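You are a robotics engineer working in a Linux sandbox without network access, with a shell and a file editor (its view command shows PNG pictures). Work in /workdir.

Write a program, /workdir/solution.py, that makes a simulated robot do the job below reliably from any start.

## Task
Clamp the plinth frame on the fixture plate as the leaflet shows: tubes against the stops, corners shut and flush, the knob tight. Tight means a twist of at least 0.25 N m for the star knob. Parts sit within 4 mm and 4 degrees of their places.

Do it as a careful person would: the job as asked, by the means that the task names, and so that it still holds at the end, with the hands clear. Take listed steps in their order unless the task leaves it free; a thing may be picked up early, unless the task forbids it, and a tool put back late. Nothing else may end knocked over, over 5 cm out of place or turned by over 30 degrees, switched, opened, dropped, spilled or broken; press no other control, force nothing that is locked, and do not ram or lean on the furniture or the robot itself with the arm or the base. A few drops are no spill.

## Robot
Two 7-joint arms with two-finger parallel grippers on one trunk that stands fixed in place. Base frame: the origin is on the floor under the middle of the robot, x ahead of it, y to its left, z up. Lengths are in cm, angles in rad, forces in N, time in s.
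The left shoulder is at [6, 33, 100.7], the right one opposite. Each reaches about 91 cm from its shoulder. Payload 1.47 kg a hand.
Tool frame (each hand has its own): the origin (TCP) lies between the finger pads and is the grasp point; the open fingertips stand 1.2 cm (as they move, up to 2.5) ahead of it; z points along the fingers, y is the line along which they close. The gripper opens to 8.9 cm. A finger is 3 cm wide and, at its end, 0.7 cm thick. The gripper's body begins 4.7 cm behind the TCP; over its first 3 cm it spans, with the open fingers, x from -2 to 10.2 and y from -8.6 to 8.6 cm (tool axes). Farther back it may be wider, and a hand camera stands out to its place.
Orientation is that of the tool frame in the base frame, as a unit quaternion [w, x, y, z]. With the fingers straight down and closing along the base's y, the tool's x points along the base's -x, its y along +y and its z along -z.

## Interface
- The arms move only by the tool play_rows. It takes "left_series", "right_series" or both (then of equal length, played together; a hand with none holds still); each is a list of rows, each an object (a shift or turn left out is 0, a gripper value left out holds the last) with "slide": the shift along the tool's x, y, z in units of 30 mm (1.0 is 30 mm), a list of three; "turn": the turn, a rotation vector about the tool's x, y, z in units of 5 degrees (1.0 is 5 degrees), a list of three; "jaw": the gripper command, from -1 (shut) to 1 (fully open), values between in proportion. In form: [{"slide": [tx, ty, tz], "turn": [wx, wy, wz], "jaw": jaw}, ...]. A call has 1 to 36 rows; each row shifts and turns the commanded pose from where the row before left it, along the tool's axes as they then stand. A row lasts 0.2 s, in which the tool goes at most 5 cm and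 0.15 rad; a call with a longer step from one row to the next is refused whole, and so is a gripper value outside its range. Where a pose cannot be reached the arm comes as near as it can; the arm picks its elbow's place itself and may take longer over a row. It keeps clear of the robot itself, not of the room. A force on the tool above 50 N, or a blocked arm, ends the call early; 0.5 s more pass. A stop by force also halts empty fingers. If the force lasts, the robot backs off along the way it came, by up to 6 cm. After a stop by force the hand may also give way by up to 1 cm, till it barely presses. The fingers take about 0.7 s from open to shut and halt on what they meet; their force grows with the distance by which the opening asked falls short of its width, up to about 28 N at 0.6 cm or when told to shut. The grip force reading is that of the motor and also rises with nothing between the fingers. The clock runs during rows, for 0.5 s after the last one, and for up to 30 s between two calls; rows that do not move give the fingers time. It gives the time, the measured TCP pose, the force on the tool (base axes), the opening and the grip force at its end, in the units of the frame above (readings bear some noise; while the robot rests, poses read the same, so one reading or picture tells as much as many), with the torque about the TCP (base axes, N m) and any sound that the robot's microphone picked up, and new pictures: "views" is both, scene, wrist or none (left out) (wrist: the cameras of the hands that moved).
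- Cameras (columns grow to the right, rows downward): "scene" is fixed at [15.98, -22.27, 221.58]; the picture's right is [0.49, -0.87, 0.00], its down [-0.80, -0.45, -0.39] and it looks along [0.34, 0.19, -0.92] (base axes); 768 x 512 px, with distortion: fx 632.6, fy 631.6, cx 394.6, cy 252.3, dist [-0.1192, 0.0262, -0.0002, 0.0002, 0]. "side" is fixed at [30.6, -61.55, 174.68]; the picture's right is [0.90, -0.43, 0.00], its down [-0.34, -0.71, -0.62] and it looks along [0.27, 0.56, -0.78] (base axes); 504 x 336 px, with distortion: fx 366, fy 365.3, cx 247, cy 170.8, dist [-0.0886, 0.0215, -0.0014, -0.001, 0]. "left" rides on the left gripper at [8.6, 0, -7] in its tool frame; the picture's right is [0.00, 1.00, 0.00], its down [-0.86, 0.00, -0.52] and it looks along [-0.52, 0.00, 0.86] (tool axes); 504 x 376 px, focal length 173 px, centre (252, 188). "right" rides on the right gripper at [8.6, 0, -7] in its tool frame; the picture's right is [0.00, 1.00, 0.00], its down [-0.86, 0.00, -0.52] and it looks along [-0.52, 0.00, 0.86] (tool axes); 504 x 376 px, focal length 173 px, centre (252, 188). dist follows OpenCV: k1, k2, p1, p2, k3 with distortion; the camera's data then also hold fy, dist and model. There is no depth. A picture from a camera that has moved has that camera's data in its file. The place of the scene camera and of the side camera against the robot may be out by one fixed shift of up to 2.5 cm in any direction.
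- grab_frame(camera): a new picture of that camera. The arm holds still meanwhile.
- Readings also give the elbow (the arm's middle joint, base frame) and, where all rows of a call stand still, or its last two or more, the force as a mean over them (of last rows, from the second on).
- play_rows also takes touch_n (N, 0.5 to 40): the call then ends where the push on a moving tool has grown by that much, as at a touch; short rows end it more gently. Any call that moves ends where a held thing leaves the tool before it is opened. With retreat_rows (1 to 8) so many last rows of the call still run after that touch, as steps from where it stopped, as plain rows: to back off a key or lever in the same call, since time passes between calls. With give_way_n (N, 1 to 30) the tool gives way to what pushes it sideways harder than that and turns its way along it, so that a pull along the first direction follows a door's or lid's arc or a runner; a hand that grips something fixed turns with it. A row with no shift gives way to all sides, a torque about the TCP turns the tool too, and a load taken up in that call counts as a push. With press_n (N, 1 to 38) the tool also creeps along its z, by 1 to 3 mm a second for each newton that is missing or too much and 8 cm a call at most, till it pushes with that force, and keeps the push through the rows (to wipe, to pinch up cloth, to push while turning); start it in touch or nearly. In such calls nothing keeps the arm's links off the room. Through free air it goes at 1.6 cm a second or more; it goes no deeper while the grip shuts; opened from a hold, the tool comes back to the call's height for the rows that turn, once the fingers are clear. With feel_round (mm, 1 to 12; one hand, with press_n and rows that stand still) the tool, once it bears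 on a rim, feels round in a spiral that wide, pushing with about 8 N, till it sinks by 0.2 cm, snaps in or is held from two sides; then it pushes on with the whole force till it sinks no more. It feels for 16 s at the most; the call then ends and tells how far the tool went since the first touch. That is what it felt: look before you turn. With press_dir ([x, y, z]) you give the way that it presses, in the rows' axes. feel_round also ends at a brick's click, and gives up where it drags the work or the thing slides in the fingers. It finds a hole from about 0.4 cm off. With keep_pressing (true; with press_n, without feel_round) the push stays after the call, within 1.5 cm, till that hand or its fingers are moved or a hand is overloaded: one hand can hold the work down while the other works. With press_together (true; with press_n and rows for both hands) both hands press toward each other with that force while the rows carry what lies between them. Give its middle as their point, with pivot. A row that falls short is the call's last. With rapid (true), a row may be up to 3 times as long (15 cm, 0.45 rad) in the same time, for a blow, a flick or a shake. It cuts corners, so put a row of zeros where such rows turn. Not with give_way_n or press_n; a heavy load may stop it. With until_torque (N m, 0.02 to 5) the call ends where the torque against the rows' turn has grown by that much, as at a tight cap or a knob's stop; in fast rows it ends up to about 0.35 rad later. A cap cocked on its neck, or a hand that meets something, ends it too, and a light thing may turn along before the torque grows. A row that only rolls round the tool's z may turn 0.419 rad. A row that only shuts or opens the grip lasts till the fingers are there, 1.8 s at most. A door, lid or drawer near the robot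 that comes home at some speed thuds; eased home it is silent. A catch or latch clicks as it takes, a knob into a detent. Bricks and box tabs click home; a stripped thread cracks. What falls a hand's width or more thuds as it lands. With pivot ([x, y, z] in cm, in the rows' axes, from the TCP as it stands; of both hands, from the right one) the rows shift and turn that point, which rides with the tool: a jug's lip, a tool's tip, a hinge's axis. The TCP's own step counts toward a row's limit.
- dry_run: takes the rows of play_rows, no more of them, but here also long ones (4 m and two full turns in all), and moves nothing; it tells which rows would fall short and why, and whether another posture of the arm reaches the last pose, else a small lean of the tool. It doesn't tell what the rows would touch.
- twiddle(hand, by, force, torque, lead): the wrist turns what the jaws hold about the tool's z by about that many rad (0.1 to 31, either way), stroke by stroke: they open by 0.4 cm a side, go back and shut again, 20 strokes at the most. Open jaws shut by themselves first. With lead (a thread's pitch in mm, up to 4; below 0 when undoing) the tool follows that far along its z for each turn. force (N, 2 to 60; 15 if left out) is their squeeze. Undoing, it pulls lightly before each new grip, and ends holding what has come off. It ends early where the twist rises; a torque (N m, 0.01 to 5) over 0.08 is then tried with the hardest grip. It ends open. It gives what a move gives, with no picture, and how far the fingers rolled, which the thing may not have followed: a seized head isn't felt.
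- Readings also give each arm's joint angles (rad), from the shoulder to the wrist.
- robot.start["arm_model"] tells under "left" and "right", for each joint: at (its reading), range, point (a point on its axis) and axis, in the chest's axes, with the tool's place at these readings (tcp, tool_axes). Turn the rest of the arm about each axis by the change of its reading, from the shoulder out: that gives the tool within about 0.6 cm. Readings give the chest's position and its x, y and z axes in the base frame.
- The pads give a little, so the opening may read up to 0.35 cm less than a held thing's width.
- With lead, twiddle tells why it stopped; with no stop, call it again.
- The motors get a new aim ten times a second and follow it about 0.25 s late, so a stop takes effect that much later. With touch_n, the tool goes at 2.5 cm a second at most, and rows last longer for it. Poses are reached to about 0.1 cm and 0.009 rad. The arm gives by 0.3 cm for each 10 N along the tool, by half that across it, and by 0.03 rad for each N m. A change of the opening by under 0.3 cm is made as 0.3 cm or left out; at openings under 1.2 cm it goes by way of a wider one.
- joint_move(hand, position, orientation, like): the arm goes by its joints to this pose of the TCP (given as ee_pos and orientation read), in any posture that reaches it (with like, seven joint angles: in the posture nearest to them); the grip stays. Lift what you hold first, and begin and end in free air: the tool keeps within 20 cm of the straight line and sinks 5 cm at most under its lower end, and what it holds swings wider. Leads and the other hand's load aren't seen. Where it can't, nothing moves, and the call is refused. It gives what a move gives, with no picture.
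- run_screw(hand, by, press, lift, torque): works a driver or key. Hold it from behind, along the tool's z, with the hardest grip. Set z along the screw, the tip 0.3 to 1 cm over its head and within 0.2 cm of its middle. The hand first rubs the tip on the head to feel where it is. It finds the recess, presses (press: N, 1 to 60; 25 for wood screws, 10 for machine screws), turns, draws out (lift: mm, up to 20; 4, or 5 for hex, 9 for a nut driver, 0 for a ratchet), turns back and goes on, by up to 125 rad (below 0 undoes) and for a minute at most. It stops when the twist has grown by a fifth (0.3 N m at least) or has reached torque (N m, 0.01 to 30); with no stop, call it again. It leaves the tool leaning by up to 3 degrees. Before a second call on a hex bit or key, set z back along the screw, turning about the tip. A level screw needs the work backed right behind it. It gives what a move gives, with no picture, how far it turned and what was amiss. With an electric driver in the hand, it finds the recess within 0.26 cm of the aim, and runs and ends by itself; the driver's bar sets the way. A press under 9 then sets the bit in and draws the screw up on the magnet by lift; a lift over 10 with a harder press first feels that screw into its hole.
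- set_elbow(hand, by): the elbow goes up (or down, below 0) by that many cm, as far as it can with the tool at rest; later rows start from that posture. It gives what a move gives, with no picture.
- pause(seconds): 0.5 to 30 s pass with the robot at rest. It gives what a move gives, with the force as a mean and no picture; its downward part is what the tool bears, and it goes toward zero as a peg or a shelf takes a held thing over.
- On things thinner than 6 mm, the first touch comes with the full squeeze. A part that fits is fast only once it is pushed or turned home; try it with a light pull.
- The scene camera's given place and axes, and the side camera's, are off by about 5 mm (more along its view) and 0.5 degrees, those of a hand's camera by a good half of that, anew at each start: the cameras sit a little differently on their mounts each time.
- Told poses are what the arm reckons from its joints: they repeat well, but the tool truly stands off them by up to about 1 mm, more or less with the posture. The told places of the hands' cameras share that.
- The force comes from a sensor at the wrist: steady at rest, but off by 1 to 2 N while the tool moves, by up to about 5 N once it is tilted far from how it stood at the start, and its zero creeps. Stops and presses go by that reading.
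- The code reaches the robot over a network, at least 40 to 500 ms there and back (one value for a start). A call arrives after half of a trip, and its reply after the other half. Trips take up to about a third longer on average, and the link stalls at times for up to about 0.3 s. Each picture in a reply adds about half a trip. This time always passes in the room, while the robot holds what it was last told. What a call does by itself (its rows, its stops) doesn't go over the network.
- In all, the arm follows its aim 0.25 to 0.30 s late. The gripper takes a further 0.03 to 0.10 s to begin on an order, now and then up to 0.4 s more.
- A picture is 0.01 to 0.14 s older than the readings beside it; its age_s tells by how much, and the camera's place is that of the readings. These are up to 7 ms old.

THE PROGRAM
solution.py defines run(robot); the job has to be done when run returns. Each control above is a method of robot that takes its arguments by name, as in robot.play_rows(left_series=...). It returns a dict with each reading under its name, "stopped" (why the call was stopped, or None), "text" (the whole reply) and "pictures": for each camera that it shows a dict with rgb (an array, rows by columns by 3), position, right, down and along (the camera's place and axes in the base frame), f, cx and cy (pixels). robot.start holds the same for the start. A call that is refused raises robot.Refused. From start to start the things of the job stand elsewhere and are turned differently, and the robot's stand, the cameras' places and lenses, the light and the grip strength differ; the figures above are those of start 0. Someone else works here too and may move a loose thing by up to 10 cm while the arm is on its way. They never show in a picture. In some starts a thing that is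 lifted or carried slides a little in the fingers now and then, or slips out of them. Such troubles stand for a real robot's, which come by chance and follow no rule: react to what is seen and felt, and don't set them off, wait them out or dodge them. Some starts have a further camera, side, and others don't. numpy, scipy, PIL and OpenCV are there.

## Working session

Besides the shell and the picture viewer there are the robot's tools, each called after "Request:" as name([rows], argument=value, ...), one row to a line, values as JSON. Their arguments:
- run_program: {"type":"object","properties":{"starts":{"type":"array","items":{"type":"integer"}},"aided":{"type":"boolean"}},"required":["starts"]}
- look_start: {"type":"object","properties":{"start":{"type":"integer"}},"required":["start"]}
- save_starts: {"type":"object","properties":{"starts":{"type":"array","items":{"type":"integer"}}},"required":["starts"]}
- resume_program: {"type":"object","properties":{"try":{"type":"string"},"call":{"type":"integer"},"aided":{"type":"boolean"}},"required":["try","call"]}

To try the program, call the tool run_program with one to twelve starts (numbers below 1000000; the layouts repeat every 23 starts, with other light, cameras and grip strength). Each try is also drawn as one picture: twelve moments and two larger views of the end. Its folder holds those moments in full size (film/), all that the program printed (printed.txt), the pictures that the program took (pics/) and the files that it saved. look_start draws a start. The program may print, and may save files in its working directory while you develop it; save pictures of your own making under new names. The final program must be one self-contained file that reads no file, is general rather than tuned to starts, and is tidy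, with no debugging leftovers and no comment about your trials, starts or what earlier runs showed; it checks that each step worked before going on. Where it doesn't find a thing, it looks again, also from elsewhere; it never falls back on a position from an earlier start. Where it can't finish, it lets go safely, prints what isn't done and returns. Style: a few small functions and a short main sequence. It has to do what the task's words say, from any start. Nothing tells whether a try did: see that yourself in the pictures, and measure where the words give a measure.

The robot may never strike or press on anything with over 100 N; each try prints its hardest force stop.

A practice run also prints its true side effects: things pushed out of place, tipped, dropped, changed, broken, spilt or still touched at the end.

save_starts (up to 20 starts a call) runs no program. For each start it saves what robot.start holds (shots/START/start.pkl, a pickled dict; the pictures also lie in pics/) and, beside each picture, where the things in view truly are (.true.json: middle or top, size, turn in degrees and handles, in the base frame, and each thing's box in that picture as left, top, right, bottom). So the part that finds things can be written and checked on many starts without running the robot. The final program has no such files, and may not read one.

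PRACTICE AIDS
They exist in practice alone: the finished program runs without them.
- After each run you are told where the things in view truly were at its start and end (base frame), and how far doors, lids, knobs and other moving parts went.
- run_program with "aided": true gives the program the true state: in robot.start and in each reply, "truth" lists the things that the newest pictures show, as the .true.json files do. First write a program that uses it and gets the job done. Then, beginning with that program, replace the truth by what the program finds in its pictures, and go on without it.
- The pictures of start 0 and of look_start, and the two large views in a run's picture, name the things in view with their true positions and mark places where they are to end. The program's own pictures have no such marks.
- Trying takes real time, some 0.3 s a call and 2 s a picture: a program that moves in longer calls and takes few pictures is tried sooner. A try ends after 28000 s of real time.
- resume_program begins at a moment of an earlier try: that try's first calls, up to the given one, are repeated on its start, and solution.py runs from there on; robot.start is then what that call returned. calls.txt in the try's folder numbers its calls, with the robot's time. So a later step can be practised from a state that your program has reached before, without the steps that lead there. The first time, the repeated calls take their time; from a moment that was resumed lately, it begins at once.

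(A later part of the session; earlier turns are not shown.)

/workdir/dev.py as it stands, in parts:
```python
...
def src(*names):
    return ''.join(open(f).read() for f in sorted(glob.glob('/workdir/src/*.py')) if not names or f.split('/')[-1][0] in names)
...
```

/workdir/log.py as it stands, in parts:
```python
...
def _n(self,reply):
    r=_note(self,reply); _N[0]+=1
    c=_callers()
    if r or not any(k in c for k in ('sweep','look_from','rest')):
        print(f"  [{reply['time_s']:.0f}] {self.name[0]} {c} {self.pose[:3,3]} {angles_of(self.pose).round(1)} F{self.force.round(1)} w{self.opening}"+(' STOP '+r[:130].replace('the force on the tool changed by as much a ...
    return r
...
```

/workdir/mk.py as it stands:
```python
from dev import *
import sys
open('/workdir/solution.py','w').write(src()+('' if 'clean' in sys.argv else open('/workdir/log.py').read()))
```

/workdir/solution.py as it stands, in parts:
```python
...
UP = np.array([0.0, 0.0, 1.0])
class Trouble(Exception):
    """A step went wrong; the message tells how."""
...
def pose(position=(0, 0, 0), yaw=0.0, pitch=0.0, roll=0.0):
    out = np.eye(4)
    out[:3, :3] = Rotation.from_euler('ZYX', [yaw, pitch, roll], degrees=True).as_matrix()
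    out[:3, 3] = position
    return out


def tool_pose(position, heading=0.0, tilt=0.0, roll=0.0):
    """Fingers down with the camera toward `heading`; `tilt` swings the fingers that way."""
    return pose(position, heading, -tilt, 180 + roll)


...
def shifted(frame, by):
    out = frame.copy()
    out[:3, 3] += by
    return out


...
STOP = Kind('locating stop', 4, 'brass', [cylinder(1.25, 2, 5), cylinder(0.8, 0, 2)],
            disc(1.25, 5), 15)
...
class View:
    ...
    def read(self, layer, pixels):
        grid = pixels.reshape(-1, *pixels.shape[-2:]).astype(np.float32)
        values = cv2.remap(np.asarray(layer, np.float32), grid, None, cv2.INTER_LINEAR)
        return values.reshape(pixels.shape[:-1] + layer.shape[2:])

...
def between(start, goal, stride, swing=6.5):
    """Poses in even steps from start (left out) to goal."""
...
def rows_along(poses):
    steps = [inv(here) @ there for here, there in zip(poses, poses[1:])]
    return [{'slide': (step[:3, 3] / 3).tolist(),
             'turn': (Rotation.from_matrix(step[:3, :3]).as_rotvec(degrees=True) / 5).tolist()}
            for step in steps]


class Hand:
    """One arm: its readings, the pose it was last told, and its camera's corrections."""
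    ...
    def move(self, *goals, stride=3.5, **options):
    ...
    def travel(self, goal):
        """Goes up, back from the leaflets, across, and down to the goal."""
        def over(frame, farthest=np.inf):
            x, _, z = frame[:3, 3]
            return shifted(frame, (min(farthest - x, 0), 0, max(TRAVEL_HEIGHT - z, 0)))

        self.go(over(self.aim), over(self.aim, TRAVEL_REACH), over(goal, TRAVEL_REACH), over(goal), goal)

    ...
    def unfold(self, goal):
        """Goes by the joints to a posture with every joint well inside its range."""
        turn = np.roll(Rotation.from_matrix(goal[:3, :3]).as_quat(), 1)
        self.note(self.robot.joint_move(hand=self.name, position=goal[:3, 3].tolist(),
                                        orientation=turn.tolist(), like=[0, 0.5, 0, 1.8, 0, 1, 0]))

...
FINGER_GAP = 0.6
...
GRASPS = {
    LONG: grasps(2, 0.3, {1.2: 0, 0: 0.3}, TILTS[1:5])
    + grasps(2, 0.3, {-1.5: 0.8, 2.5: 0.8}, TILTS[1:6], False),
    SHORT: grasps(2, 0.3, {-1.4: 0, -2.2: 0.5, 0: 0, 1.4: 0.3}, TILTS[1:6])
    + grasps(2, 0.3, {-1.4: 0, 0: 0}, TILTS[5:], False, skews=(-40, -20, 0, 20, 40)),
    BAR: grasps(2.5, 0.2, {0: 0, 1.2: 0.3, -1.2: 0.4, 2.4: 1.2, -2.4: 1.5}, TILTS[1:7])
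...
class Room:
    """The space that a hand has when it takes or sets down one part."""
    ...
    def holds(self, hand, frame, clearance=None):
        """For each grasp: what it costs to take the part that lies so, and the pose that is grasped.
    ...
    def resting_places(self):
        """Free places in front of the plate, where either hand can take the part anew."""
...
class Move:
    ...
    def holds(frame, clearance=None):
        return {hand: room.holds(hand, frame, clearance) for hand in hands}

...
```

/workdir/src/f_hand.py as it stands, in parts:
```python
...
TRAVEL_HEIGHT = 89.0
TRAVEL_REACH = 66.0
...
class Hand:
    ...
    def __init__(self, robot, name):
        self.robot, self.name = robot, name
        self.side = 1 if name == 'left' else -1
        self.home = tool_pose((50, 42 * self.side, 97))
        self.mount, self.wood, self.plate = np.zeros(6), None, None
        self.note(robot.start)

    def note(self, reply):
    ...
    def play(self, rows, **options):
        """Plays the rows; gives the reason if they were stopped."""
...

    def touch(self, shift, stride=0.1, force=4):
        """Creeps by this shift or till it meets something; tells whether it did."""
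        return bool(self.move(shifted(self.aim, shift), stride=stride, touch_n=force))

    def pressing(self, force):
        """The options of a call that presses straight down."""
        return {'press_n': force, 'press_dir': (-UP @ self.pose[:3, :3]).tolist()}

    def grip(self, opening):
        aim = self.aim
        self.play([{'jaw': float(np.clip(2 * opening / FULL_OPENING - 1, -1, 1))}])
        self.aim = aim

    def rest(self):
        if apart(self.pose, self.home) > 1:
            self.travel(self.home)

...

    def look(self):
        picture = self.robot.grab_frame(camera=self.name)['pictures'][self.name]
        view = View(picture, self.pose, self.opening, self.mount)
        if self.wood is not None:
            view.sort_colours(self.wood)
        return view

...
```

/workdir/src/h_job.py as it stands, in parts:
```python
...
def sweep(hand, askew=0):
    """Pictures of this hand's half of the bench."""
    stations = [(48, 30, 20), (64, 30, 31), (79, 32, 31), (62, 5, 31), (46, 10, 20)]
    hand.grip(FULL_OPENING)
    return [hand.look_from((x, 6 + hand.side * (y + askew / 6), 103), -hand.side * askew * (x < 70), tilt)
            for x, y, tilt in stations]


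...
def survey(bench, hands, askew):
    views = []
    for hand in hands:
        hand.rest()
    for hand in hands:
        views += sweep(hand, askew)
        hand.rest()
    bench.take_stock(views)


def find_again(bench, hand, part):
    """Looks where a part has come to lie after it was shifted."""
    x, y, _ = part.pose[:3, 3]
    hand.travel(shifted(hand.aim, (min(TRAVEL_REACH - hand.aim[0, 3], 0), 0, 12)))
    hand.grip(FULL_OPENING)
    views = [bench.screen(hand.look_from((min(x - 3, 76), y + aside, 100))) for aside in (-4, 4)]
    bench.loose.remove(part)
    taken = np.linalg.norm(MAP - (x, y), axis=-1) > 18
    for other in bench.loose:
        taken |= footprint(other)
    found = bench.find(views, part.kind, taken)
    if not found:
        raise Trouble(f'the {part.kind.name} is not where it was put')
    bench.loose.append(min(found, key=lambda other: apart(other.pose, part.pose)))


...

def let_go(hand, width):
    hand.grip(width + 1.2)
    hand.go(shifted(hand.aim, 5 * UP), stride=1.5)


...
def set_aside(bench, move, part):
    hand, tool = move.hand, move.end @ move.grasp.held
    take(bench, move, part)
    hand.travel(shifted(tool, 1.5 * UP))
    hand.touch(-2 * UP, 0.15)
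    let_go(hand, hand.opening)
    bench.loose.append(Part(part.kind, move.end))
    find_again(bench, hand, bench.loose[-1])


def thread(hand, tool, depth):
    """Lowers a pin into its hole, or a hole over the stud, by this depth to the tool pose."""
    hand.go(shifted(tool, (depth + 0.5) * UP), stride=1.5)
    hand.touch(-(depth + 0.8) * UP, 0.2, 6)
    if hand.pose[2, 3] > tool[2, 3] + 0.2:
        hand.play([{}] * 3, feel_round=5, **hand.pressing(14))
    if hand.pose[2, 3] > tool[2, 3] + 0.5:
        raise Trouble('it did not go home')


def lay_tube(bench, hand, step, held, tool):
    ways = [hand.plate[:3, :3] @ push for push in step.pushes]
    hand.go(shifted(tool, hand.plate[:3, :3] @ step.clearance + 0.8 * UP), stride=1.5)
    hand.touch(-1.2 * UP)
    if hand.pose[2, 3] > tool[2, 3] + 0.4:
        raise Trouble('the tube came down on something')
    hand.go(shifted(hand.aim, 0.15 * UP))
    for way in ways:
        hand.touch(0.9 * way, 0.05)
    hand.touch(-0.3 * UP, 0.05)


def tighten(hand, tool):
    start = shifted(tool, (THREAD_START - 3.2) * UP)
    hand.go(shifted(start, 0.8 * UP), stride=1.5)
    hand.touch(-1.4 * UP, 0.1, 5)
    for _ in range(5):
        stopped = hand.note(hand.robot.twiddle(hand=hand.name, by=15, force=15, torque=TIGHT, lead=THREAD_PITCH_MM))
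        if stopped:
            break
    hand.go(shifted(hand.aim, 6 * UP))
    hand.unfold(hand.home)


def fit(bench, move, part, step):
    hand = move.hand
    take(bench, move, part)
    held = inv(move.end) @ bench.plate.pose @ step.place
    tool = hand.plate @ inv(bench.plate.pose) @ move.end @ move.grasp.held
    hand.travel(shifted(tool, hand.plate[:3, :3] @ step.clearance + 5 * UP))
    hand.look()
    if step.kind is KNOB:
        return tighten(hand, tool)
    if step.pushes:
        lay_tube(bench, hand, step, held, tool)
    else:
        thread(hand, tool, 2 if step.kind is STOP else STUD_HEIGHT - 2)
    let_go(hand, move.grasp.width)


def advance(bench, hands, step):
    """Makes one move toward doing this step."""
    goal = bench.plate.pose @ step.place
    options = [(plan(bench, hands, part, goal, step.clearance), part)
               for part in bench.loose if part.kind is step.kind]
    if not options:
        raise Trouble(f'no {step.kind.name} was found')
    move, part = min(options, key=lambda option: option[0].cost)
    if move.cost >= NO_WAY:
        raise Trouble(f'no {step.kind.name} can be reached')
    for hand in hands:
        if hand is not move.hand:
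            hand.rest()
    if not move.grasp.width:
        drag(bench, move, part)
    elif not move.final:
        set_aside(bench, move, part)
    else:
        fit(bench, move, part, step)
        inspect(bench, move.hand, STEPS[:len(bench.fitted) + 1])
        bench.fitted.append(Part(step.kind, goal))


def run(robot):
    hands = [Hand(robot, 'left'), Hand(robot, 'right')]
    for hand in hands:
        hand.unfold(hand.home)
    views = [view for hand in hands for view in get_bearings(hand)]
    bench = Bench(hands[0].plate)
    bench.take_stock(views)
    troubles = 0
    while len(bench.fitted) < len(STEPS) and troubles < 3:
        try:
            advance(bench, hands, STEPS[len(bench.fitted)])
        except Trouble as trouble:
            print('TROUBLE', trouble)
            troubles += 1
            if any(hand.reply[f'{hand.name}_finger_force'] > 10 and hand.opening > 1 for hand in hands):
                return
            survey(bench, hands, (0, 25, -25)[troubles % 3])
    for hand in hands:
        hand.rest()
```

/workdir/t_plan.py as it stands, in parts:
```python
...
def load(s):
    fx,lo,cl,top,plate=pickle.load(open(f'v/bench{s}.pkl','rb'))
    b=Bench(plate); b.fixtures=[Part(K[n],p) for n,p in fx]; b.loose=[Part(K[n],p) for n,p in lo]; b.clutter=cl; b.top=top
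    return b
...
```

```bash
cd /workdir; cut -c1-230 runs/011_start3/log.txt; echo; cut -c1-260 runs/011_start7/log.txt
```

```text
  [0] l  [ 43.94  14.53 104.12] [180.  -0.   0.] F[0. 0. 0.] w8.89
  [0] r  [ 41.47 -20.46 109.09] [180.  -0.   0.] F[0. 0. 0.] w8.89
  [4] l unfold [50.02 42.06 96.98] [ 0.3 -0.2 -0.2] F[-0.4 -0.5  0. ] w8.89
  [7] r unfold [ 50.03 -42.02  96.98] [0.1 0.2 0.2] F[ 0.   0.  -0.1] w8.89
STOCK leaflet [77.7  5.9 74. ] 0.77 | leaflet [76.2 69.7 74. ] 0.58 | rack [ 71.9 -23.5  74. ] 0.68 | long tube [49.7 26.  74. ] 0.93 | long tube [66.3 31.1 74. ] 0.90 | short tube [54.6 40.4 74. ] 0.95 | short tube [78.3 39.4 74.
== fit locating stop back right stop cost 0.2 right at [ 68.8 -20.9  79.5] [15. 10. -0.] w2.5
  [82] r fit.take.approach.grip [ 49.95 -41.99  97.09] [ 0.  -0.  -0.3] F[-0.2  0.1 -0.2] w3.71
  [85] r fit.take.approach.travel.go [ 68.29 -21.1   86.43] [15.   9.5 -0.1] F[ 0.4 -0.3  0.4] w3.67
  SEEN approach locating stop score 0.96 moved 0.12 err [ 0.15 -0.06  0.  ] 0.0 tilt 0
  [87] r fit.take.approach.go [ 68.84 -20.91  83.44] [15.   9.7 -0.1] F[ 0.1 -0.1  0.3] w3.67
  [89] r fit.take [ 68.93 -20.95  79.47] [15.   9.7 -0.1] F[ 0.1 -0.4  0. ] w3.67
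  [91] r fit.take.grip [ 68.93 -20.92  79.49] [15.   9.7 -0.2] F[ 0.3 -0.4  0.2] w2.5
  [92] r fit.take.go [ 68.84 -20.9   82.4 ] [15.   9.6 -0.1] F[ 0.1 -0.4 -1.5] w2.5
  [95] r fit.travel.go [68.73 -1.82 85.8 ] [29.9  9.7 -0.1] F[-0.1  0.  -1.4] w2.5
  INHAND 016_r_fit locating stop off(tool axes) [-0.08 -0.06 -0.04] yaw -75.0 tilt 0
  [97] r fit.thread.go [68.68 -1.76 83.29] [29.9  9.8 -0.1] F[-0.1  0.  -1.2] w2.5
  [100] r fit.thread.touch [68.75 -1.72 81.09] [29.9  9.8 -0.1] F[0.2 0.6 0.6] w2.5 STOP stopped in row 14 (right hand): touch's li
  [101] r fit.let_go.grip [68.71 -1.81 81.08] [29.9  9.8 -0.1] F[0.  0.1 0.4] w3.71
  [103] r fit.let_go.go [68.71 -1.73 86.05] [29.9  9.8 -0.2] F[ 0.  -0.3 -0.2] w3.71
  [104] r inspect.inspect.travel.go [68.69 -1.77 88.95] [30.   9.7 -0.1] F[ 0.1 -0.1  0.2] w3.71
  [106] r inspect.inspect.grip [68.69 -1.79 88.96] [29.9  9.8 -0.1] F[-0.1  0.   0.3] w8.89
  INSPECT back right stop score 0.90 off [-0.08  0.03] 0.0 | err [-0.08  0.03  0.  ] 0.0 tilt 0
== fit locating stop back left stop cost 1.5 right at [ 71.9 -12.8  79.3] [15. 20. -0.] w2.5
  [111] r fit.take.approach.grip [50.76  5.94 90.42] [ 0.1 30.9 -0. ] F[ 1.6 -1.1  0.4] w3.67
  [114] r fit.take.approach.travel.go [ 70.83 -13.14  86.04] [14.9 19.9  0.1] F[ 0.8 -0.4  0.4] w3.67
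  SEEN approach locating stop score 0.95 moved 0.30 err [0.08 0.04 0.  ] 0.0 tilt 0
  [115] r fit.take.approach.go [ 72.24 -12.88  83.25] [14.9 19.9  0.1] F[ 0.7 -0.6  0. ] w3.67
  [117] r fit.take [ 72.2  -12.79  79.31] [14.9 20.   0.1] F[ 0.6 -0.5  0.5] w3.67
  [119] r fit.take.grip [ 72.29 -12.82  79.3 ] [14.9 20.   0.1] F[ 0.9 -0.6  0.7] w2.5
  [120] r fit.take.go [ 72.19 -12.86  82.27] [14.9 19.9  0.1] F[ 0.4 -0.3 -1.4] w2.5
  [124] r fit.travel.go [68.33 13.08 86.14] [29.8 20.1 -0.1] F[ 0.5  0.1 -0.9] w2.5
  INHAND 019_r_fit locating stop off(tool axes) [-0.23  0.   -0.01] yaw 107.0 tilt 0
  [126] r fit.thread.go [68.33 13.03 83.64] [29.8 20.1 -0.1] F[ 0.4  0.1 -0.9] w2.5
  [130] r fit.thread.touch [68.4  13.09 81.28] [29.8 20.3  0.1] F[2.5 3.  0.5] w2.5 STOP stopped in row 14 (right hand): touch's li
  [147] r fit.thread [68.4  13.16 81.29] [27.7 19.  -0.5] F[7.9 5.9 2. ] w2.5
  [149] r fit.let_go.grip [68.4  13.16 81.3 ] [27.6 18.9 -0.4] F[ 0.3 -0.3  0.3] w3.71
  [151] r fit.let_go.go [68.11 12.98 85.74] [27.8 18.  -1.1] F[ 0.4 -0.3  0. ] w3.71
  [152] r inspect.inspect.travel.go [68.13 13.   88.98] [27.8 18.  -1. ] F[ 0.8 -0.2  0.1] w3.71
  [154] r inspect.inspect.grip [68.15 13.02 89.06] [27.8 18.  -1.1] F[ 0.6 -0.3  0.3] w8.89
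  INSPECT back left stop score 0.90 off [-0.1  -0.07] 0.0 | err [-0.1  -0.07  0.  ] 0.0 tilt 0
== fit locating stop left stop cost 1.3 right at [ 68.4 -26.3  79.7] [-0. 20. -0.] w2.5
  [158] r fit.take.approach.grip [50.77  5.99 90.45] [-0.1 30.9  0.4] F[ 2.  -0.8  0.2] w3.67
  [162] r fit.take.approach.travel.go [ 67.33 -26.28  86.39] [-0.1 20.   0.4] F[ 1.1 -0.6  0. ] w3.67
  SEEN approach locating stop score 0.91 moved 0.22 err [ 0.2  -0.11  0.  ] 0.0 tilt 0
  [163] r fit.take.approach.go [ 68.49 -26.41  83.54] [-0.1 20.   0.4] F[ 0.8 -0.6  0.4] w3.67
  [166] r fit.take [ 68.53 -26.38  79.54] [-0.1 20.   0.4] F[ 1.  -0.6  0.4] w3.67
  [167] r fit.take.grip [ 68.51 -26.35  79.54] [-0.1 20.   0.4] F[ 1.  -0.6  0.5] w2.5
  [168] r fit.take.go [ 68.49 -26.31  82.53] [ 0.1 19.9  0.3] F[ 0.8 -0.6 -1.5] w2.5
  [172] r fit.travel.go [63.45 17.85 86.32] [44.8 20.3  0.5] F[ 0.2  0.1 -0.6] w2.5
  INHAND 022_r_fit locating stop off(tool axes) [-0.28  0.02  0.06] yaw -45.0 tilt 0
  [174] r fit.thread.go [63.43 17.75 83.42] [45.1 20.1 -0.3] F[-0.1  0.5 -0.9] w2.5
  [176] r fit.thread.touch [63.5  17.81 83.12] [45.1 20.1 -0.3] F[0.  0.3 0.7] w2.5 STOP stopped in row 6 (right hand): touch's lin
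  [188] r fit.thread [63.55 18.   81.83] [45.2 21.1  0.3] F[-1.6 -1.1 -0.8] w2.5 STOP stopped in row 3 (right hand): it sank and bears again, or is held from two sides; the commanded pose is now the measured one
TROUBLE it did not go home

  [0] l  [ 43.02  17.1  107.7 ] [180.  -0.   0.] F[0. 0. 0.] w8.88
  [0] r  [ 42.91 -17.36 102.2 ] [180.  -0.   0.] F[0. 0. 0.] w8.88
  [4] l unfold [49.96 42.02 96.99] [0.1 0.1 0.3] F[0.4 0.6 0.3] w8.88
  [7] r unfold [ 49.98 -42.06  97.02] [-0.2 -0.1 -0.1] F[-0.2  0.1  0. ] w8.88
STOCK leaflet [78.   5.7 74. ] 0.78 | leaflet [76.2 69.9 74. ] 0.57 | rack [ 69.4 -15.   74. ] 0.62 | long tube [57.7 25.8 74. ] 0.94 | long tube [67.1 32.1 74. ] 0.90 | short tube [48.5 39.3 74. ] 0.94 | short tube [81.6 38.6 74. ] 0.90 | clamp bar [ 44.6 -13
== fit locating stop back right stop cost 0.2 right at [ 65.5 -13.   79.5] [15. 10. -0.] w2.5
  [80] r fit.take.approach.grip [ 50.13 -42.04  96.9 ] [0.3 0.1 0.2] F[ 0.3 -0.4 -0.1] w3.72
  [84] r fit.take.approach.travel.go [ 65.06 -13.1   86.49] [15.1 10.   0.1] F[ 0.6 -0.4 -0.4] w3.67
  SEEN approach locating stop score 0.95 moved 0.17 err [ 0.09 -0.1   0.  ] 0.0 tilt 0
  [85] r fit.take.approach.go [ 65.62 -13.02  83.48] [15.1  9.8 -0. ] F[ 0.  -0.7 -0.7] w3.67
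  [87] r fit.take [ 65.64 -13.04  79.53] [15.1 10.   0.1] F[ 0.1 -0.4 -0.3] w3.67
  [88] r fit.take.grip [ 65.64 -13.05  79.53] [15.1 10.   0.1] F[ 0.1 -0.1 -0.2] w2.47
  [89] r fit.take.go [ 65.56 -13.13  82.45] [15.1  9.8 -0. ] F[ 0.3 -0.9 -2.4] w2.47
  [92] r fit.travel.go [68.54 -1.73 86.2 ] [30.1 10.2 -0. ] F[ 0.2 -0.3 -2.3] w2.47
  INHAND 016_r_fit locating stop off(tool axes) [-0.04 -0.02  0.08] yaw -62.0 tilt 0
  [93] r fit.thread.go [68.53 -1.73 83.64] [30.1 10.2 -0. ] F[ 0.2 -0.1 -1.5] w2.47
  [97] r fit.thread.touch [68.65 -1.74 81.11] [30.1 10.2 -0. ] F[ 0.2 -0.6  0.2] w2.47 STOP stopped in row 14 (right hand): touch's li
  [98] r fit.let_go.grip [68.65 -1.74 81.11] [30.1 10.2 -0. ] F[ 0.1 -0.7 -0.3] w3.72
  [99] r fit.let_go.go [68.58 -1.75 86.17] [30.1 10.2 -0. ] F[ 0.1 -0.2 -0.8] w3.72
  [101] r inspect.inspect.travel.go [68.56 -1.75 89.01] [30.1 10.2 -0. ] F[ 0.2 -0.4 -0.4] w3.72
  [102] r inspect.inspect.grip [68.56 -1.75 89.04] [30.1 10.2 -0. ] F[ 0.  -0.6 -0.6] w8.88
  INSPECT back right stop score 0.85 off [-0.12  0.07] 0.0 | err [-0.12  0.07  0.  ] 0.0 tilt 0
== fit locating stop back left stop cost 1.5 right at [ 67.  -25.6  79.3] [-0. 20. -0.] w2.5
  [107] r fit.take.approach.grip [50.68  5.9  90.63] [ 0.1 31.   0.2] F[ 0.7 -1.2 -1.1] w3.67
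  [110] r fit.take.approach.travel.go [ 66.04 -25.64  86.08] [ 0.4 19.9 -0.1] F[-0.1 -0.5 -0.6] w3.67
  SEEN approach locating stop score 0.95 moved 0.05 err [-0.05 -0.06  0.  ] 0.0 tilt 0
  [112] r fit.take.approach.go [ 67.01 -25.67  83.17] [ 0.4 19.9 -0.1] F[ 0.1 -0.6 -1. ] w3.67
  [114] r fit.take [ 67.01 -25.64  79.23] [ 0.4 19.9 -0.1] F[-0.2 -0.7 -0.2] w3.67
  [115] r fit.take.grip [ 67.   -25.64  79.24] [ 0.4 19.9 -0.1] F[-0.3 -0.5  0.2] w2.47
  [116] r fit.take.go [ 67.02 -25.69  82.32] [ 0.4 19.9 -0.1] F[ 0.  -0.5 -2.4] w2.47
  [118] r fit.travel.go [ 66.   -23.15  89.03] [ 2.1 19.8 -0.3] F[ 0.2 -0.6 -0.7] w0.0 STOP stopped in row 4 (right hand): the held thing left the tool; the commanded pose is now the measured one
TROUBLE the right hand did not get there: stopped in row 4 (right hand): the held thing left the tool; the commanded pose is now the measured one
STOCK leaflet [78.   5.7 74. ] 0.76 | leaflet [76.2 69.9 74. ] 0.65 | rack [ 69.4 -15.   74. ] 0.78 | long tube [57.6 25.8 74. ] 0.94 | long tube [67.1 32.1 74. ] 0.90 | short tube [48.4 39.3 74. ] 0.95 | short tube [81.6 38.6 74. ] 0.90 | clamp bar [ 44.6 -13
== fit locating stop back left stop cost 1.9 right at [ 71.  -12.9  79.7] [75. 20. -0.] w2.5
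  [171] r fit.take.approach.grip [ 50.06 -42.05  97.08] [-0.2 -0.   0.2] F[ 0.1 -0.3 -0.7] w3.72
  [176] r fit.take.approach.travel.go [ 70.88 -13.87  86.64] [75.3 20.  -0.1] F[ 0.9  0.3 -0.4] w3.72
  SEEN approach locating stop score 0.95 moved 0.15 err [-0.01 -0.15  0.  ] 0.0 tilt 0
  [177] r fit.take.approach.go [ 71.16 -13.04  83.71] [75.1 20.  -0. ] F[ 0.9  0.4 -1.1] w3.72
  [179] r fit.take [ 71.19 -12.97  79.66] [75.1 20.  -0. ] F[ 0.5  0.3 -0.6] w3.72
  [180] r fit.take.grip [ 71.18 -12.97  79.67] [75.1 20.  -0.1] F[ 0.6  0.3 -0.6] w2.47
  [182] r fit.take.go [ 71.12 -13.1   82.63] [75.1 19.9 -0. ] F[ 0.7  0.6 -2.4] w2.47
  [184] r fit.travel.go [66.19  8.98 88.98] [35.5 20.1  0.3] F[ 1.3 -0.7 -2.3] w2.47
TROUBLE the right hand did not get there: out of reach
```

```bash
cd /workdir; tail -8 runs/011_start7/calls.txt | cut -c1-600; ls runs/011_start7 | head -60
```

```text
85 171.3 s play_rows
86 175.9 s play_rows
87 176.0 s grab_frame
88 176.9 s play_rows
89 179.3 s play_rows
90 180.3 s play_rows
91 181.5 s play_rows
92 184.4 s play_rows
001_l_get_bearings.sweep.pkl
002_l_get_bearings.sweep.pkl
003_l_get_bearings.sweep.pkl
004_l_get_bearings.sweep.pkl
005_l_get_bearings.sweep.pkl
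006_l_get_bearings.pkl
007_l_get_bearings.pkl
008_r_get_bearings.sweep.pkl
009_r_get_bearings.sweep.pkl
010_r_get_bearings.sweep.pkl
011_r_get_bearings.sweep.pkl
012_r_get_bearings.sweep.pkl
013_r_get_bearings.pkl
014_r_get_bearings.pkl
015_r_fit.take.approach.pkl
016_r_fit.pkl
017_r_inspect.inspect.pkl
018_r_fit.take.approach.pkl
019_l_survey.sweep.pkl
020_l_survey.sweep.pkl
021_l_survey.sweep.pkl
022_l_survey.sweep.pkl
023_l_survey.sweep.pkl
024_r_survey.sweep.pkl
025_r_survey.sweep.pkl
026_r_survey.sweep.pkl
027_r_survey.sweep.pkl
028_r_survey.sweep.pkl
029_r_fit.take.approach.pkl
calls.txt
film
film.png
log.txt
pics
printed.txt
solution.py
```

View /workdir/runs/011_start7/film.png

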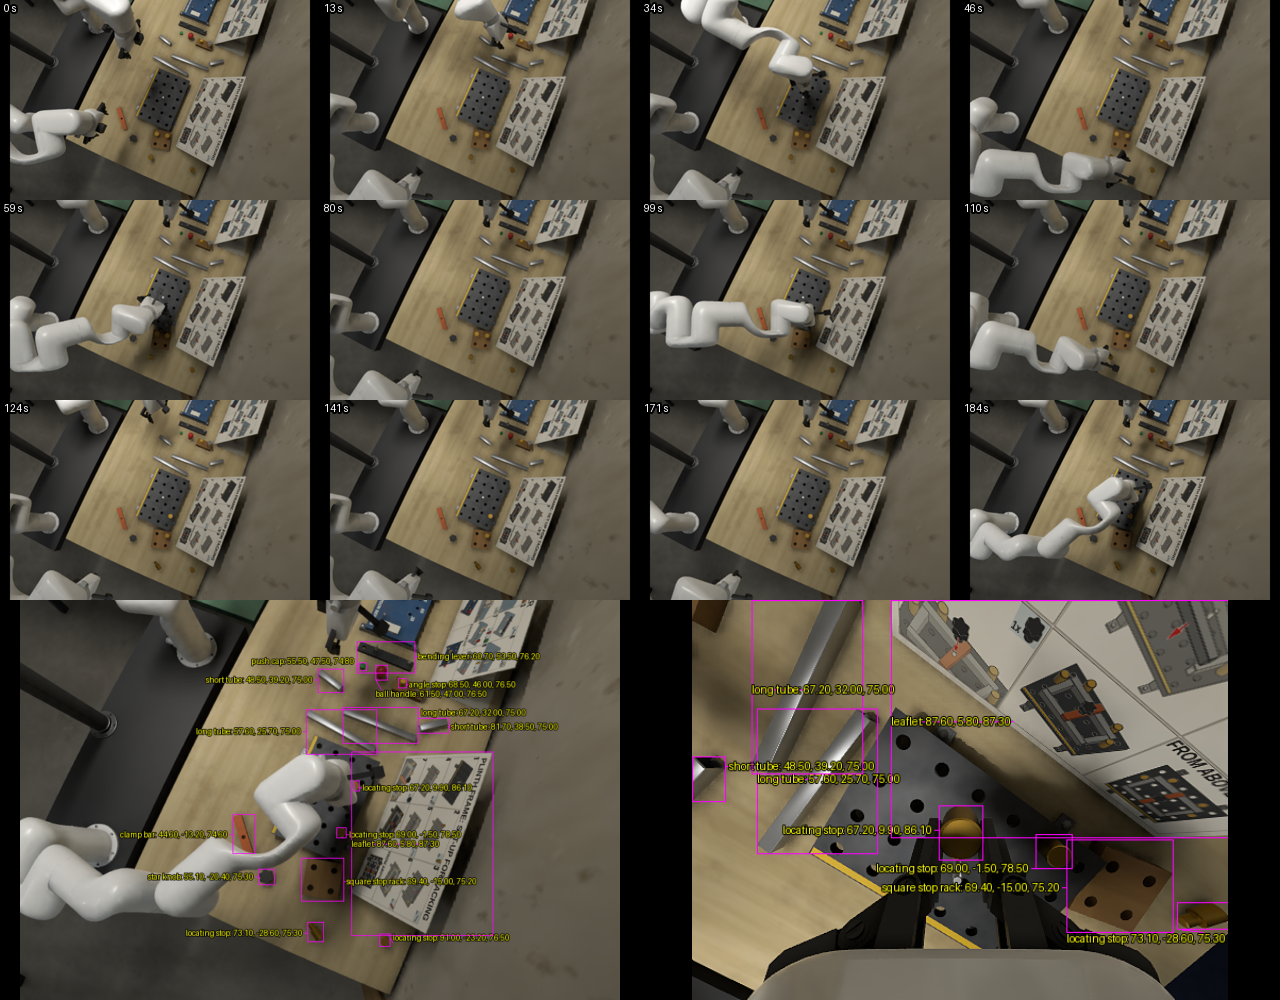

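```bash
cd /workdir; cat > ex8.py <<'EOF'
def run(robot):
    h=Hand(robot,'right'); goal=tool_pose((68.4,13.1,86.1),30,20)
    print(h.reply['text'])
    try: h.travel(goal)
    except Trouble as e: print(e)
    print(h.reply['text'])
    print(robot.dry_run(right_series=rows_along([h.pose]+between(h.pose,goal,1)))['text'])
EOF
python3 -c "
from dev import *
open('solution.py','w').write(src('a','b','c','f')+open('ex8.py').read())"
```

```text
(no output)
```

Request:
resume_program(try="011_start7", call=91)

```text
start 7: the program ran to its end; ended at 185 s after 2 calls; force stops 0; side effects: jig stop is still touched; picture: runs/012_start7/film.png
truly, at the start (base frame, cm): locating stop middle [66.0, -12.9, 76.9], turned -77.0 degrees; locating stop middle [71.5, -11.6, 76.9], turned -77.0 degrees; locating stop middle [67.9, -25.6, 76.5], turned -105.0 degrees; locating stop middle [91.0, -23.2, 76.5], turned 80.0 degrees; long tube middle [57.6, 25.7, 75.0], turned -7.0 degrees; short tube middle [48.5, 39.2, 75.0], turned 164.0 degrees; short tube middle [81.7, 38.5, 75.0], turned -142.0 degrees; long tube middle [67.2, 32.0, 75.0], turned 1.0 degrees; clamp bar middle [44.6, -13.2, 74.6], turned 42.0 degrees; star knob middle [55.1, -20.4, 75.3], turned 126.0 degrees; square stop rack middle [69.4, -15.0, 75.2], turned -77.0 degrees
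truly, at the end (base frame, cm): locating stop middle [69.0, -1.5, 78.5], turned -62.0 degrees; locating stop middle [67.2, 10.0, 86.3], turned -115.0 degrees; locating stop middle [73.1, -28.6, 75.3], turned -122.0 degrees; locating stop middle [91.0, -23.2, 76.5], turned 80.0 degrees; long tube middle [57.6, 25.7, 75.0], turned -7.0 degrees; short tube middle [48.5, 39.2, 75.0], turned 164.0 degrees; short tube middle [81.7, 38.5, 75.0], turned -142.0 degrees; long tube middle [67.2, 32.0, 75.0], turned 1.0 degrees; clamp bar middle [44.6, -13.2, 74.6], turned 42.0 degrees; star knob middle [55.1, -20.4, 75.3], turned 126.0 degrees; leaflet middle [87.6, 5.8, 87.3], turned -90.0 degrees; push cap middle [55.5, 47.5, 74.8], turned -90.0 degrees; ball handle middle [61.5, 47.0, 76.5], turned -90.0 degrees; bending lever middle [60.7, 53.5, 76.2], turned 0.0 degrees; angle stop middle [68.5, 46.0, 76.5], turned -90.0 degrees; square stop rack middle [69.4, -15.0, 75.2], turned -77.0 degrees
time_s: 181.5
left_ee_pos: [50.02, 42.04, 96.93]
left_orientation: [0.003, 1.0, 0.0, 0.001]
left_force: [0.2, 0.5, 0.6]
left_moment: [-0.06, 0.01, 0.0]
left_grip_width: 8.88
left_finger_force: 0.2
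left_joint angles: [1.314, -0.456, -1.353, 2.087, -0.471, 1.199, 0.168]
left_elbow: [7.91, 45.79, 127.51]
right_ee_pos: [71.1, -13.1, 82.64]
right_orientation: [-0.105, 0.781, 0.6, 0.137]
right_force: [0.7, 0.6, -2.4]
right_moment: [-0.08, 0.1, 0.02]
right_grip_width: 2.47
right_finger_force: 28.4
right_joint angles: [2.669, -1.115, -2.063, 1.379, -0.75, 0.96, -0.737]
right_elbow: [32.52, -41.42, 111.41]
right joints allow a turn about the tool's z of: [4.189, -2.443]
chest position: [0.02, 0.01, 100.7]
chest axes: [[1.0, 0.0, 0.0], [0.0, 1.0, 0.0], [0.0, 0.0, 1.0]]
the right hand did not get there: out of reach
time_s: 185.1
left_ee_pos: [50.01, 42.04, 96.93]
left_orientation: [0.003, 1.0, 0.0, 0.001]
left_force: [0.4, 0.0, 0.5]
left_moment: [0.01, 0.04, 0.0]
left_grip_width: 8.88
left_finger_force: 0.0
left_joint angles: [1.314, -0.454, -1.353, 2.087, -0.471, 1.199, 0.168]
left_elbow: [7.91, 45.79, 127.51]
right_ee_pos: [66.13, 9.11, 89.08]
right_orientation: [-0.056, 0.935, 0.309, 0.166]
right_force: [0.8, 0.1, -2.2]
right_moment: [-0.03, 0.1, 0.01]
right_grip_width: 2.47
right_finger_force: 28.0
right_joint angles: [3.054, -1.328, -1.644, 1.215, -1.485, 1.276, 0.506]
right_elbow: [34.92, -30.19, 107.4]
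right hand out of reach, approached as far as the arm can: row 11 (row 11: joint 1 at its end (1 is at the shoulder); short by 0.7 cm and 0.017 rad)
right joints allow a turn about the tool's z of: [2.443, -3.491]
chest position: [0.02, 0.01, 100.7]
chest axes: [[1.0, 0.0, 0.0], [0.0, 1.0, 0.0], [0.0, 0.0, 1.0]]
right hand would fall short: row 1, 2, 3, 4, 5, 6 (row 1: joint 1 at its end (1 is at the shoulder); short by 0.8 cm and 0.017 rad; another posture of the arm reaches the last pose)
```

```bash
cd /workdir; python3 - <<'EOF'
import pickle,glob,numpy as np
f=sorted(glob.glob('shots/*/start.pkl'))[0]; s=pickle.load(open(f,'rb'))
for a in ('left','right'):
    print(a); 
    m=s['arm_model'][a]
    print(m if not isinstance(m,dict) else '\n'.join(f'{k}: {v}' for k,v in m.items()))
EOF
cat > ex8.py <<'EOF'
np.set_printoptions(suppress=True,precision=2,linewidth=200)
def run(robot):
  for n in ('right','left'):
    h=Hand(robot,n); s=h.side
    def say(t): print(n[0],t,h.pose[:3,3].round(),np.array(h.reply[n+'_joint angles']),np.round(h.reply[n+'_elbow']),[l[:110] for l in h.reply['text'].split('\n') if 'reach' in l])
    say('start')
    for g in ((50,42*s,97),(56,38*s,97),(64,34*s,97)):
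        h.unfold(tool_pose(g)); say('unfold')
    for g in (((44,30*s,92),0,20),((60,30*s,92),0,31),((76,30*s,93),0,31),((58,6,92),0,31),((42,6,92),0,20),((66,-9*s,89),-35*s,20),((50,42*s,97),0,0),((66,-9*s,89),-35*s,20),((56,38*s,97),0,0)):
        h.move(tool_pose(*g)); say('move')
EOF
python3 -c "
from dev import *
open('solution.py','w').write(src('a','b','c','f')+open('ex8.py').read())"
```

```text
left
at: [1.31668, -0.47874, -0.87773, 2.17154, -0.37594, 1.30882, -2.54225]
range: [[-3.05433, 3.05433], [-2.02458, 2.05949], [-3.05433, 3.05433], [-0.05236, 3.15905], [-3.05433, 3.05433], [-1.65806, 3.10669], [-3.05433, 3.05433]]
point: [[6.0, 33.0, 0.0], [6.0, 33.0, 0.0], [2.61, 46.06, 26.01], [7.27, 44.2, 27.55], [37.72, 26.82, 25.64], [37.72, 26.82, 25.64], [43.99, 22.53, 15.95]]
axis: [[0.0, 0.0, -1.0], [0.9679, 0.2513, 0.0], [0.1158, -0.4459, -0.8876], [0.4467, 0.8215, -0.3544], [-0.7973, 0.5453, 0.259], [0.5646, 0.8254, 0.0002], [-0.0002, -0.0001, 1.0]]
slides: [False, False, False, False, False, False, False]
tcp: [44.0, 22.53, 0.97]
tool_axes: [[-1.0, 0.0006, -0.0002], [0.0006, 1.0, 0.0001], [0.0002, 0.0001, -1.0]]
right
at: [-0.92834, -0.27018, 0.14137, 2.06542, 0.03822, 1.34321, 2.34084]
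range: [[-3.05433, 3.05433], [-2.02458, 2.05949], [-3.05433, 3.05433], [-0.05236, 3.15905], [-3.05433, 3.05433], [-1.65806, 3.10669], [-3.05433, 3.05433]]
point: [[6.0, -33.0, 0.0], [6.0, -33.0, 0.0], [1.31, -26.74, 28.24], [4.91, -30.3, 29.62], [29.57, -55.3, 29.47], [29.57, -55.3, 29.47], [34.86, -60.77, 19.78]]
axis: [[0.0, 0.0, 1.0], [0.8006, 0.5991, 0.0], [-0.16, 0.2138, 0.9637], [0.7113, 0.7019, -0.0376], [0.6783, -0.6995, -0.2248], [0.7178, 0.6962, -0.0004], [0.0004, -0.0009, -1.0]]
slides: [False, False, False, False, False, False, False]
tcp: [34.87, -60.78, 4.8]
tool_axes: [[-1.0, 0.0, -0.0004], [0.0, 1.0, -0.0009], [0.0004, -0.0009, -1.0]]
```

Request:
run_program(starts=[7], aided=true)

```text
start 7: the program ran to its end; ended at 58 s after 24 calls; force stops 0; side effects: none; picture: runs/013_start7/film.png
truly, at the start (base frame, cm): locating stop middle [66.0, -12.9, 76.9], turned -77.0 degrees; locating stop middle [71.5, -11.6, 76.9], turned -77.0 degrees; locating stop middle [67.9, -25.6, 76.5], turned -105.0 degrees; locating stop middle [91.0, -23.2, 76.5], turned 80.0 degrees; long tube middle [57.6, 25.7, 75.0], turned -7.0 degrees; short tube middle [48.5, 39.2, 75.0], turned 164.0 degrees; short tube middle [81.7, 38.5, 75.0], turned -142.0 degrees; long tube middle [67.2, 32.0, 75.0], turned 1.0 degrees; clamp bar middle [44.6, -13.2, 74.6], turned 42.0 degrees; star knob middle [55.1, -20.4, 75.3], turned 126.0 degrees; square stop rack middle [69.4, -15.0, 75.2], turned -77.0 degrees
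truly, at the end (base frame, cm): locating stop middle [66.0, -12.9, 76.9], turned -77.0 degrees; locating stop middle [71.5, -11.6, 76.9], turned -77.0 degrees; locating stop middle [67.9, -25.6, 76.5], turned -105.0 degrees; locating stop middle [91.0, -23.2, 76.5], turned 80.0 degrees; long tube middle [57.6, 25.7, 75.0], turned -7.0 degrees; short tube middle [48.5, 39.2, 75.0], turned 164.0 degrees; short tube middle [81.7, 38.5, 75.0], turned -142.0 degrees; long tube middle [67.2, 32.0, 75.0], turned 1.0 degrees; clamp bar middle [44.6, -13.2, 74.6], turned 42.0 degrees; star knob middle [55.1, -20.4, 75.3], turned 126.0 degrees; ball handle middle [61.5, 47.0, 76.5], turned -90.0 degrees; push cap middle [55.5, 47.5, 74.8], turned -90.0 degrees; angle stop middle [68.5, 46.0, 76.5], turned -90.0 degrees; tall stop middle [73.5, 46.0, 77.3], turned -90.0 degrees; bending lever middle [60.7, 53.5, 76.2], turned 0.0 degrees; short stop rack middle [71.0, 46.0, 75.0], turned -90.0 degrees
r start [ 43. -17. 102.] [ 1.44 -0.44 -0.87  2.14 -0.35  1.31 -2.44] [  9. -43. 129.] []
r unfold [ 50. -42.  97.] [-0.22 -0.07  0.01  2.11  0.    1.1  -0.2 ] [  9. -34. 130.] []
r unfold [ 56. -38.  97.] [ 0.22  0.11 -0.33  1.9   0.04  1.13 -0.13] [ 14. -33. 129.] []
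r unfold [ 64. -34.  97.] [-0.01  0.37 -0.    1.54  0.    1.23 -0.02] [ 22. -33. 126.] []
r move [ 44. -30.  92.] [ 0.04 -0.46  0.06  2.75 -0.01  0.51  0.1 ] [ -2. -33. 129.] []
r move [ 60. -30.  92.] [-0.03  0.04  0.07  2.38 -0.15  0.18  0.18] [ 12. -33. 130.] []
r move [ 76. -30.  93.] [-0.02  0.5   0.07  1.7  -0.13  0.41  0.14] [ 25. -33. 124.] []
r move [59.  5. 92.] [ 0.76  0.4  -0.08  1.81 -0.58  0.58  1.13] [ 18. -22. 126.] ['right hand out of reach, approached as far as the arm can: row 12 (row 12: the arm would meet the other arm; s']
r move [59.  5. 92.] [ 0.76  0.4  -0.08  1.81 -0.58  0.58  1.13] [ 18. -22. 126.] ['right hand out of reach, approached as far as the arm can: row 1 (row 1: the arm would meet the other arm; sho']
r move [66.  9. 89.] [ 0.42  0.77  0.27  1.3  -0.26  0.76  0.14] [ 27. -22. 118.] []
r move [ 50. -42.  97.] [-0.16 -0.07 -0.04  2.11  0.    1.1  -0.21] [  9. -34. 130.] []
r move [66.  9. 89.] [ 0.43  0.76  0.26  1.3  -0.26  0.75  0.14] [ 27. -22. 118.] []
r move [ 56. -38.  97.] [-0.11  0.1   0.02  1.9  -0.    1.13 -0.1 ] [ 14. -34. 129.] []
l start [ 43.  17. 108.] [ 0.68 -0.27 -0.24  1.99 -0.06  1.41 -2.68] [  5.  36. 130.] []
l unfold [50. 42. 97.] [-0.04 -0.07 -0.15  2.1  -0.01  1.1  -0.19] [  9.  34. 130.] []
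l unfold [56. 38. 97.] [ 0.22  0.12 -0.34  1.9   0.04  1.13 -0.13] [ 15.  33. 129.] []
l unfold [64. 34. 97.] [-0.01  0.38 -0.01  1.54  0.01  1.23 -0.02] [ 22.  33. 126.] []
l move [44. 30. 92.] [ 0.04 -0.46  0.06  2.75 -0.02  0.5   0.11] [ -2.  33. 129.] []
l move [60. 30. 92.] [-0.03  0.04  0.07  2.38 -0.17  0.18  0.2 ] [ 13.  33. 130.] []
l move [76. 30. 93.] [-0.02  0.5   0.08  1.7  -0.14  0.41  0.15] [ 25.  33. 124.] []
l move [58.  6. 92.] [ 0.59  0.2  -0.08  2.11 -0.64  0.43  1.05] [ 15.  27. 128.] []
l move [42.  6. 92.] [ 0.67 -0.16  0.04  2.45 -0.4   0.61  1.01] [  6.  32. 130.] []
l move [66. -9. 89.] [ 0.5   0.75  0.16  1.31 -0.16  0.74  0.09] [ 26.  21. 119.] []
l move [50. 42. 97.] [-0.03 -0.08 -0.17  2.12 -0.01  1.09 -0.19] [  9.  34. 130.] []
l move [66. -9. 89.] [ 0.49  0.76  0.17  1.3  -0.18  0.75  0.1 ] [ 27.  21. 118.] []
l move [56. 38. 97.] [-0.02  0.1  -0.08  1.92  0.01  1.12 -0.1 ] [ 14.  34. 129.] []
```

```bash
cd /workdir
python3 - <<'EOF'
s=open('src/f_hand.py').read()
a=s.index('    def go('); b=s.index('    def touch(')
s=s[:a]+'''    def is_at(self, goal):
        return np.linalg.norm(self.pose[:3, 3] - goal[:3, 3]) < 0.6

    def go(self, *goals, **options):
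        """A move that nothing should stop."""
        stopped = self.move(*goals, **options)
        if stopped or not self.is_at(goals[-1]):
            raise Trouble(f'the {self.name} hand did not get there: {stopped or "out of reach"}')

    def travel(self, goal):
        """Goes up, back from the leaflets, across, and down to the goal."""
        def over(frame, farthest=np.inf):
            x, _, z = frame[:3, 3]
            return shifted(frame, (min(farthest - x, 0), 0, max(TRAVEL_HEIGHT - z, 0)))

        def way_to(end):
            return over(self.aim), over(self.aim, TRAVEL_REACH), over(end, TRAVEL_REACH), over(end), end

        stopped = self.move(*way_to(goal))
        if stopped:
            raise Trouble(f'the {self.name} hand did not get there: {stopped}')
        if not self.is_at(goal):
            high = shifted(over(self.aim, TRAVEL_REACH - 10), 8 * UP)
            self.move(*way_to(high))
            self.unfold(high)
            self.go(*way_to(goal))

'''+s[b:]
a=s.index('    def rest('); b=s.index('    def look(')
s=s[:a]+'''    def twisted(self):
        shoulder, _, upper_arm = self.reply[f'{self.name}_joint angles'][:3]
        return max(abs(shoulder), abs(upper_arm)) > 1.3

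    def rest(self):
        if not self.is_at(self.home):
            self.travel(self.home)
        if self.twisted():
            self.unfold(self.home)

    def unfold(self, goal):
        """Goes by the joints to a posture with every joint well inside its range."""
        turn = np.roll(Rotation.from_matrix(goal[:3, :3]).as_quat(), 1)
        try:
            self.note(self.robot.joint_move(hand=self.name, position=goal[:3, 3].tolist(),
                                            orientation=turn.tolist(), like=[0, 0.5, 0, 1.8, 0, 1, 0]))
        except self.robot.Refused as refusal:
            print('REFUSED', refusal)

'''+s[b:]
s=s.replace("self.mount, self.wood, self.plate = np.zeros(6), None, None","self.mount, self.wood, self.plate = np.zeros(6), None, None\n        self.load = None")
s=s.replace("(50, 42 * self.side, 97)","(56, 42 * self.side, 97)")
open('src/f_hand.py','w').write(s)

s=open('src/h_job.py').read()
s=s.replace("(64, 30, 31)","(64, 30, 22)")
s=s.replace('''    bench.loose.remove(part)
    hand.go(shifted(hand.aim, 3 * UP), stride=1)
''','''    bench.loose.remove(part)
    hand.load = part, move.grasp
    hand.go(shifted(hand.aim, 3 * UP), stride=1)
''')
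s=s.replace('''def let_go(hand, width):
    hand.grip(width + 1.2)
''','''def let_go(hand):
    hand.grip(hand.opening + 2 * FINGER_GAP)
    hand.load = None
''')
s=s.replace("let_go(hand, hand.opening)","let_go(hand)").replace("let_go(hand, move.grasp.width)","let_go(hand)")
a=s.index('def thread('); b=s.index('def lay_tube(')
s=s[:a]+'''def put_away(bench, hand):
    """Sets down on the bench whatever the hand still holds."""
    (part, grasp), hand.load = hand.load, None
    if hand.opening < 1.2:
        return
    room, k = Room(bench, part), GRASPS[part.kind].index(grasp)
    _, spot = min((room.holds(hand, spot, 0)[k] for spot in room.resting_places()), key=first)
    hand.travel(shifted(spot @ grasp.held, 5 * UP))
    hand.touch(-6 * UP, 0.2)
    let_go(hand)


def thread(hand, tool, depth):
    """Lowers a pin into its hole, or a hole over the stud, by this depth to the tool pose."""
    def height():
        return hand.pose[2, 3] - tool[2, 3]

    hand.go(shifted(tool, (depth + 0.7) * UP), stride=1.5)
    hand.touch(-(depth + 1.0) * UP, 0.2, 6)
    if height() > depth - 0.7:
        hand.play([{}] * 3, feel_round=5, **hand.pressing(12))
    if depth - 0.7 >= height() > 0.3:
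        hand.play([{}] * 6, give_way_n=2, **hand.pressing(8))
    if height() > 0.8:
        raise Trouble('it did not go home')


'''+s[b:]
s=s.replace('''    hand.go(shifted(hand.aim, 6 * UP))
    hand.unfold(hand.home)''','''    hand.load = None
    hand.go(shifted(hand.aim, 6 * UP))
    hand.unfold(hand.home)''')
s=s.replace('''        if hand is not move.hand:
            hand.rest()''','''        if hand is not move.hand or hand.twisted():
            hand.rest()''')
s=s.replace('''            if any(hand.reply[f'{hand.name}_finger_force'] > 10 and hand.opening > 1 for hand in hands):
                return
''','''            for hand in hands:
                if hand.load:
                    put_away(bench, hand)
''').replace("troubles < 3","troubles < 5")
open('src/h_job.py','w').write(s)
s=open('log.py').read()
s=s.replace("('TROUBLE',","('TROUBLE','REFUSED',").replace("""+(' STOP '""","""+''.join(' '+l[:200] for l in reply['text'].split('\\n') if 'out of reach' in l or 'sound' in l or 'heard' in l)+(' STOP '""")
s=s.replace("if r or not any","if r or 'out of reach' in reply['text'] or not any")
s=s.replace("'the force on the tool changed by as much as was asked; the commanded pose now lies on the row','touch')","'the force on the tool changed by as much as was asked; the commanded pose now lies on the row','touch').split('; the commanded')[0]")
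open('log.py','w').write(s)
EOF
python3 mk.py; python3 -c "import solution"
```

```text
(no output)
```

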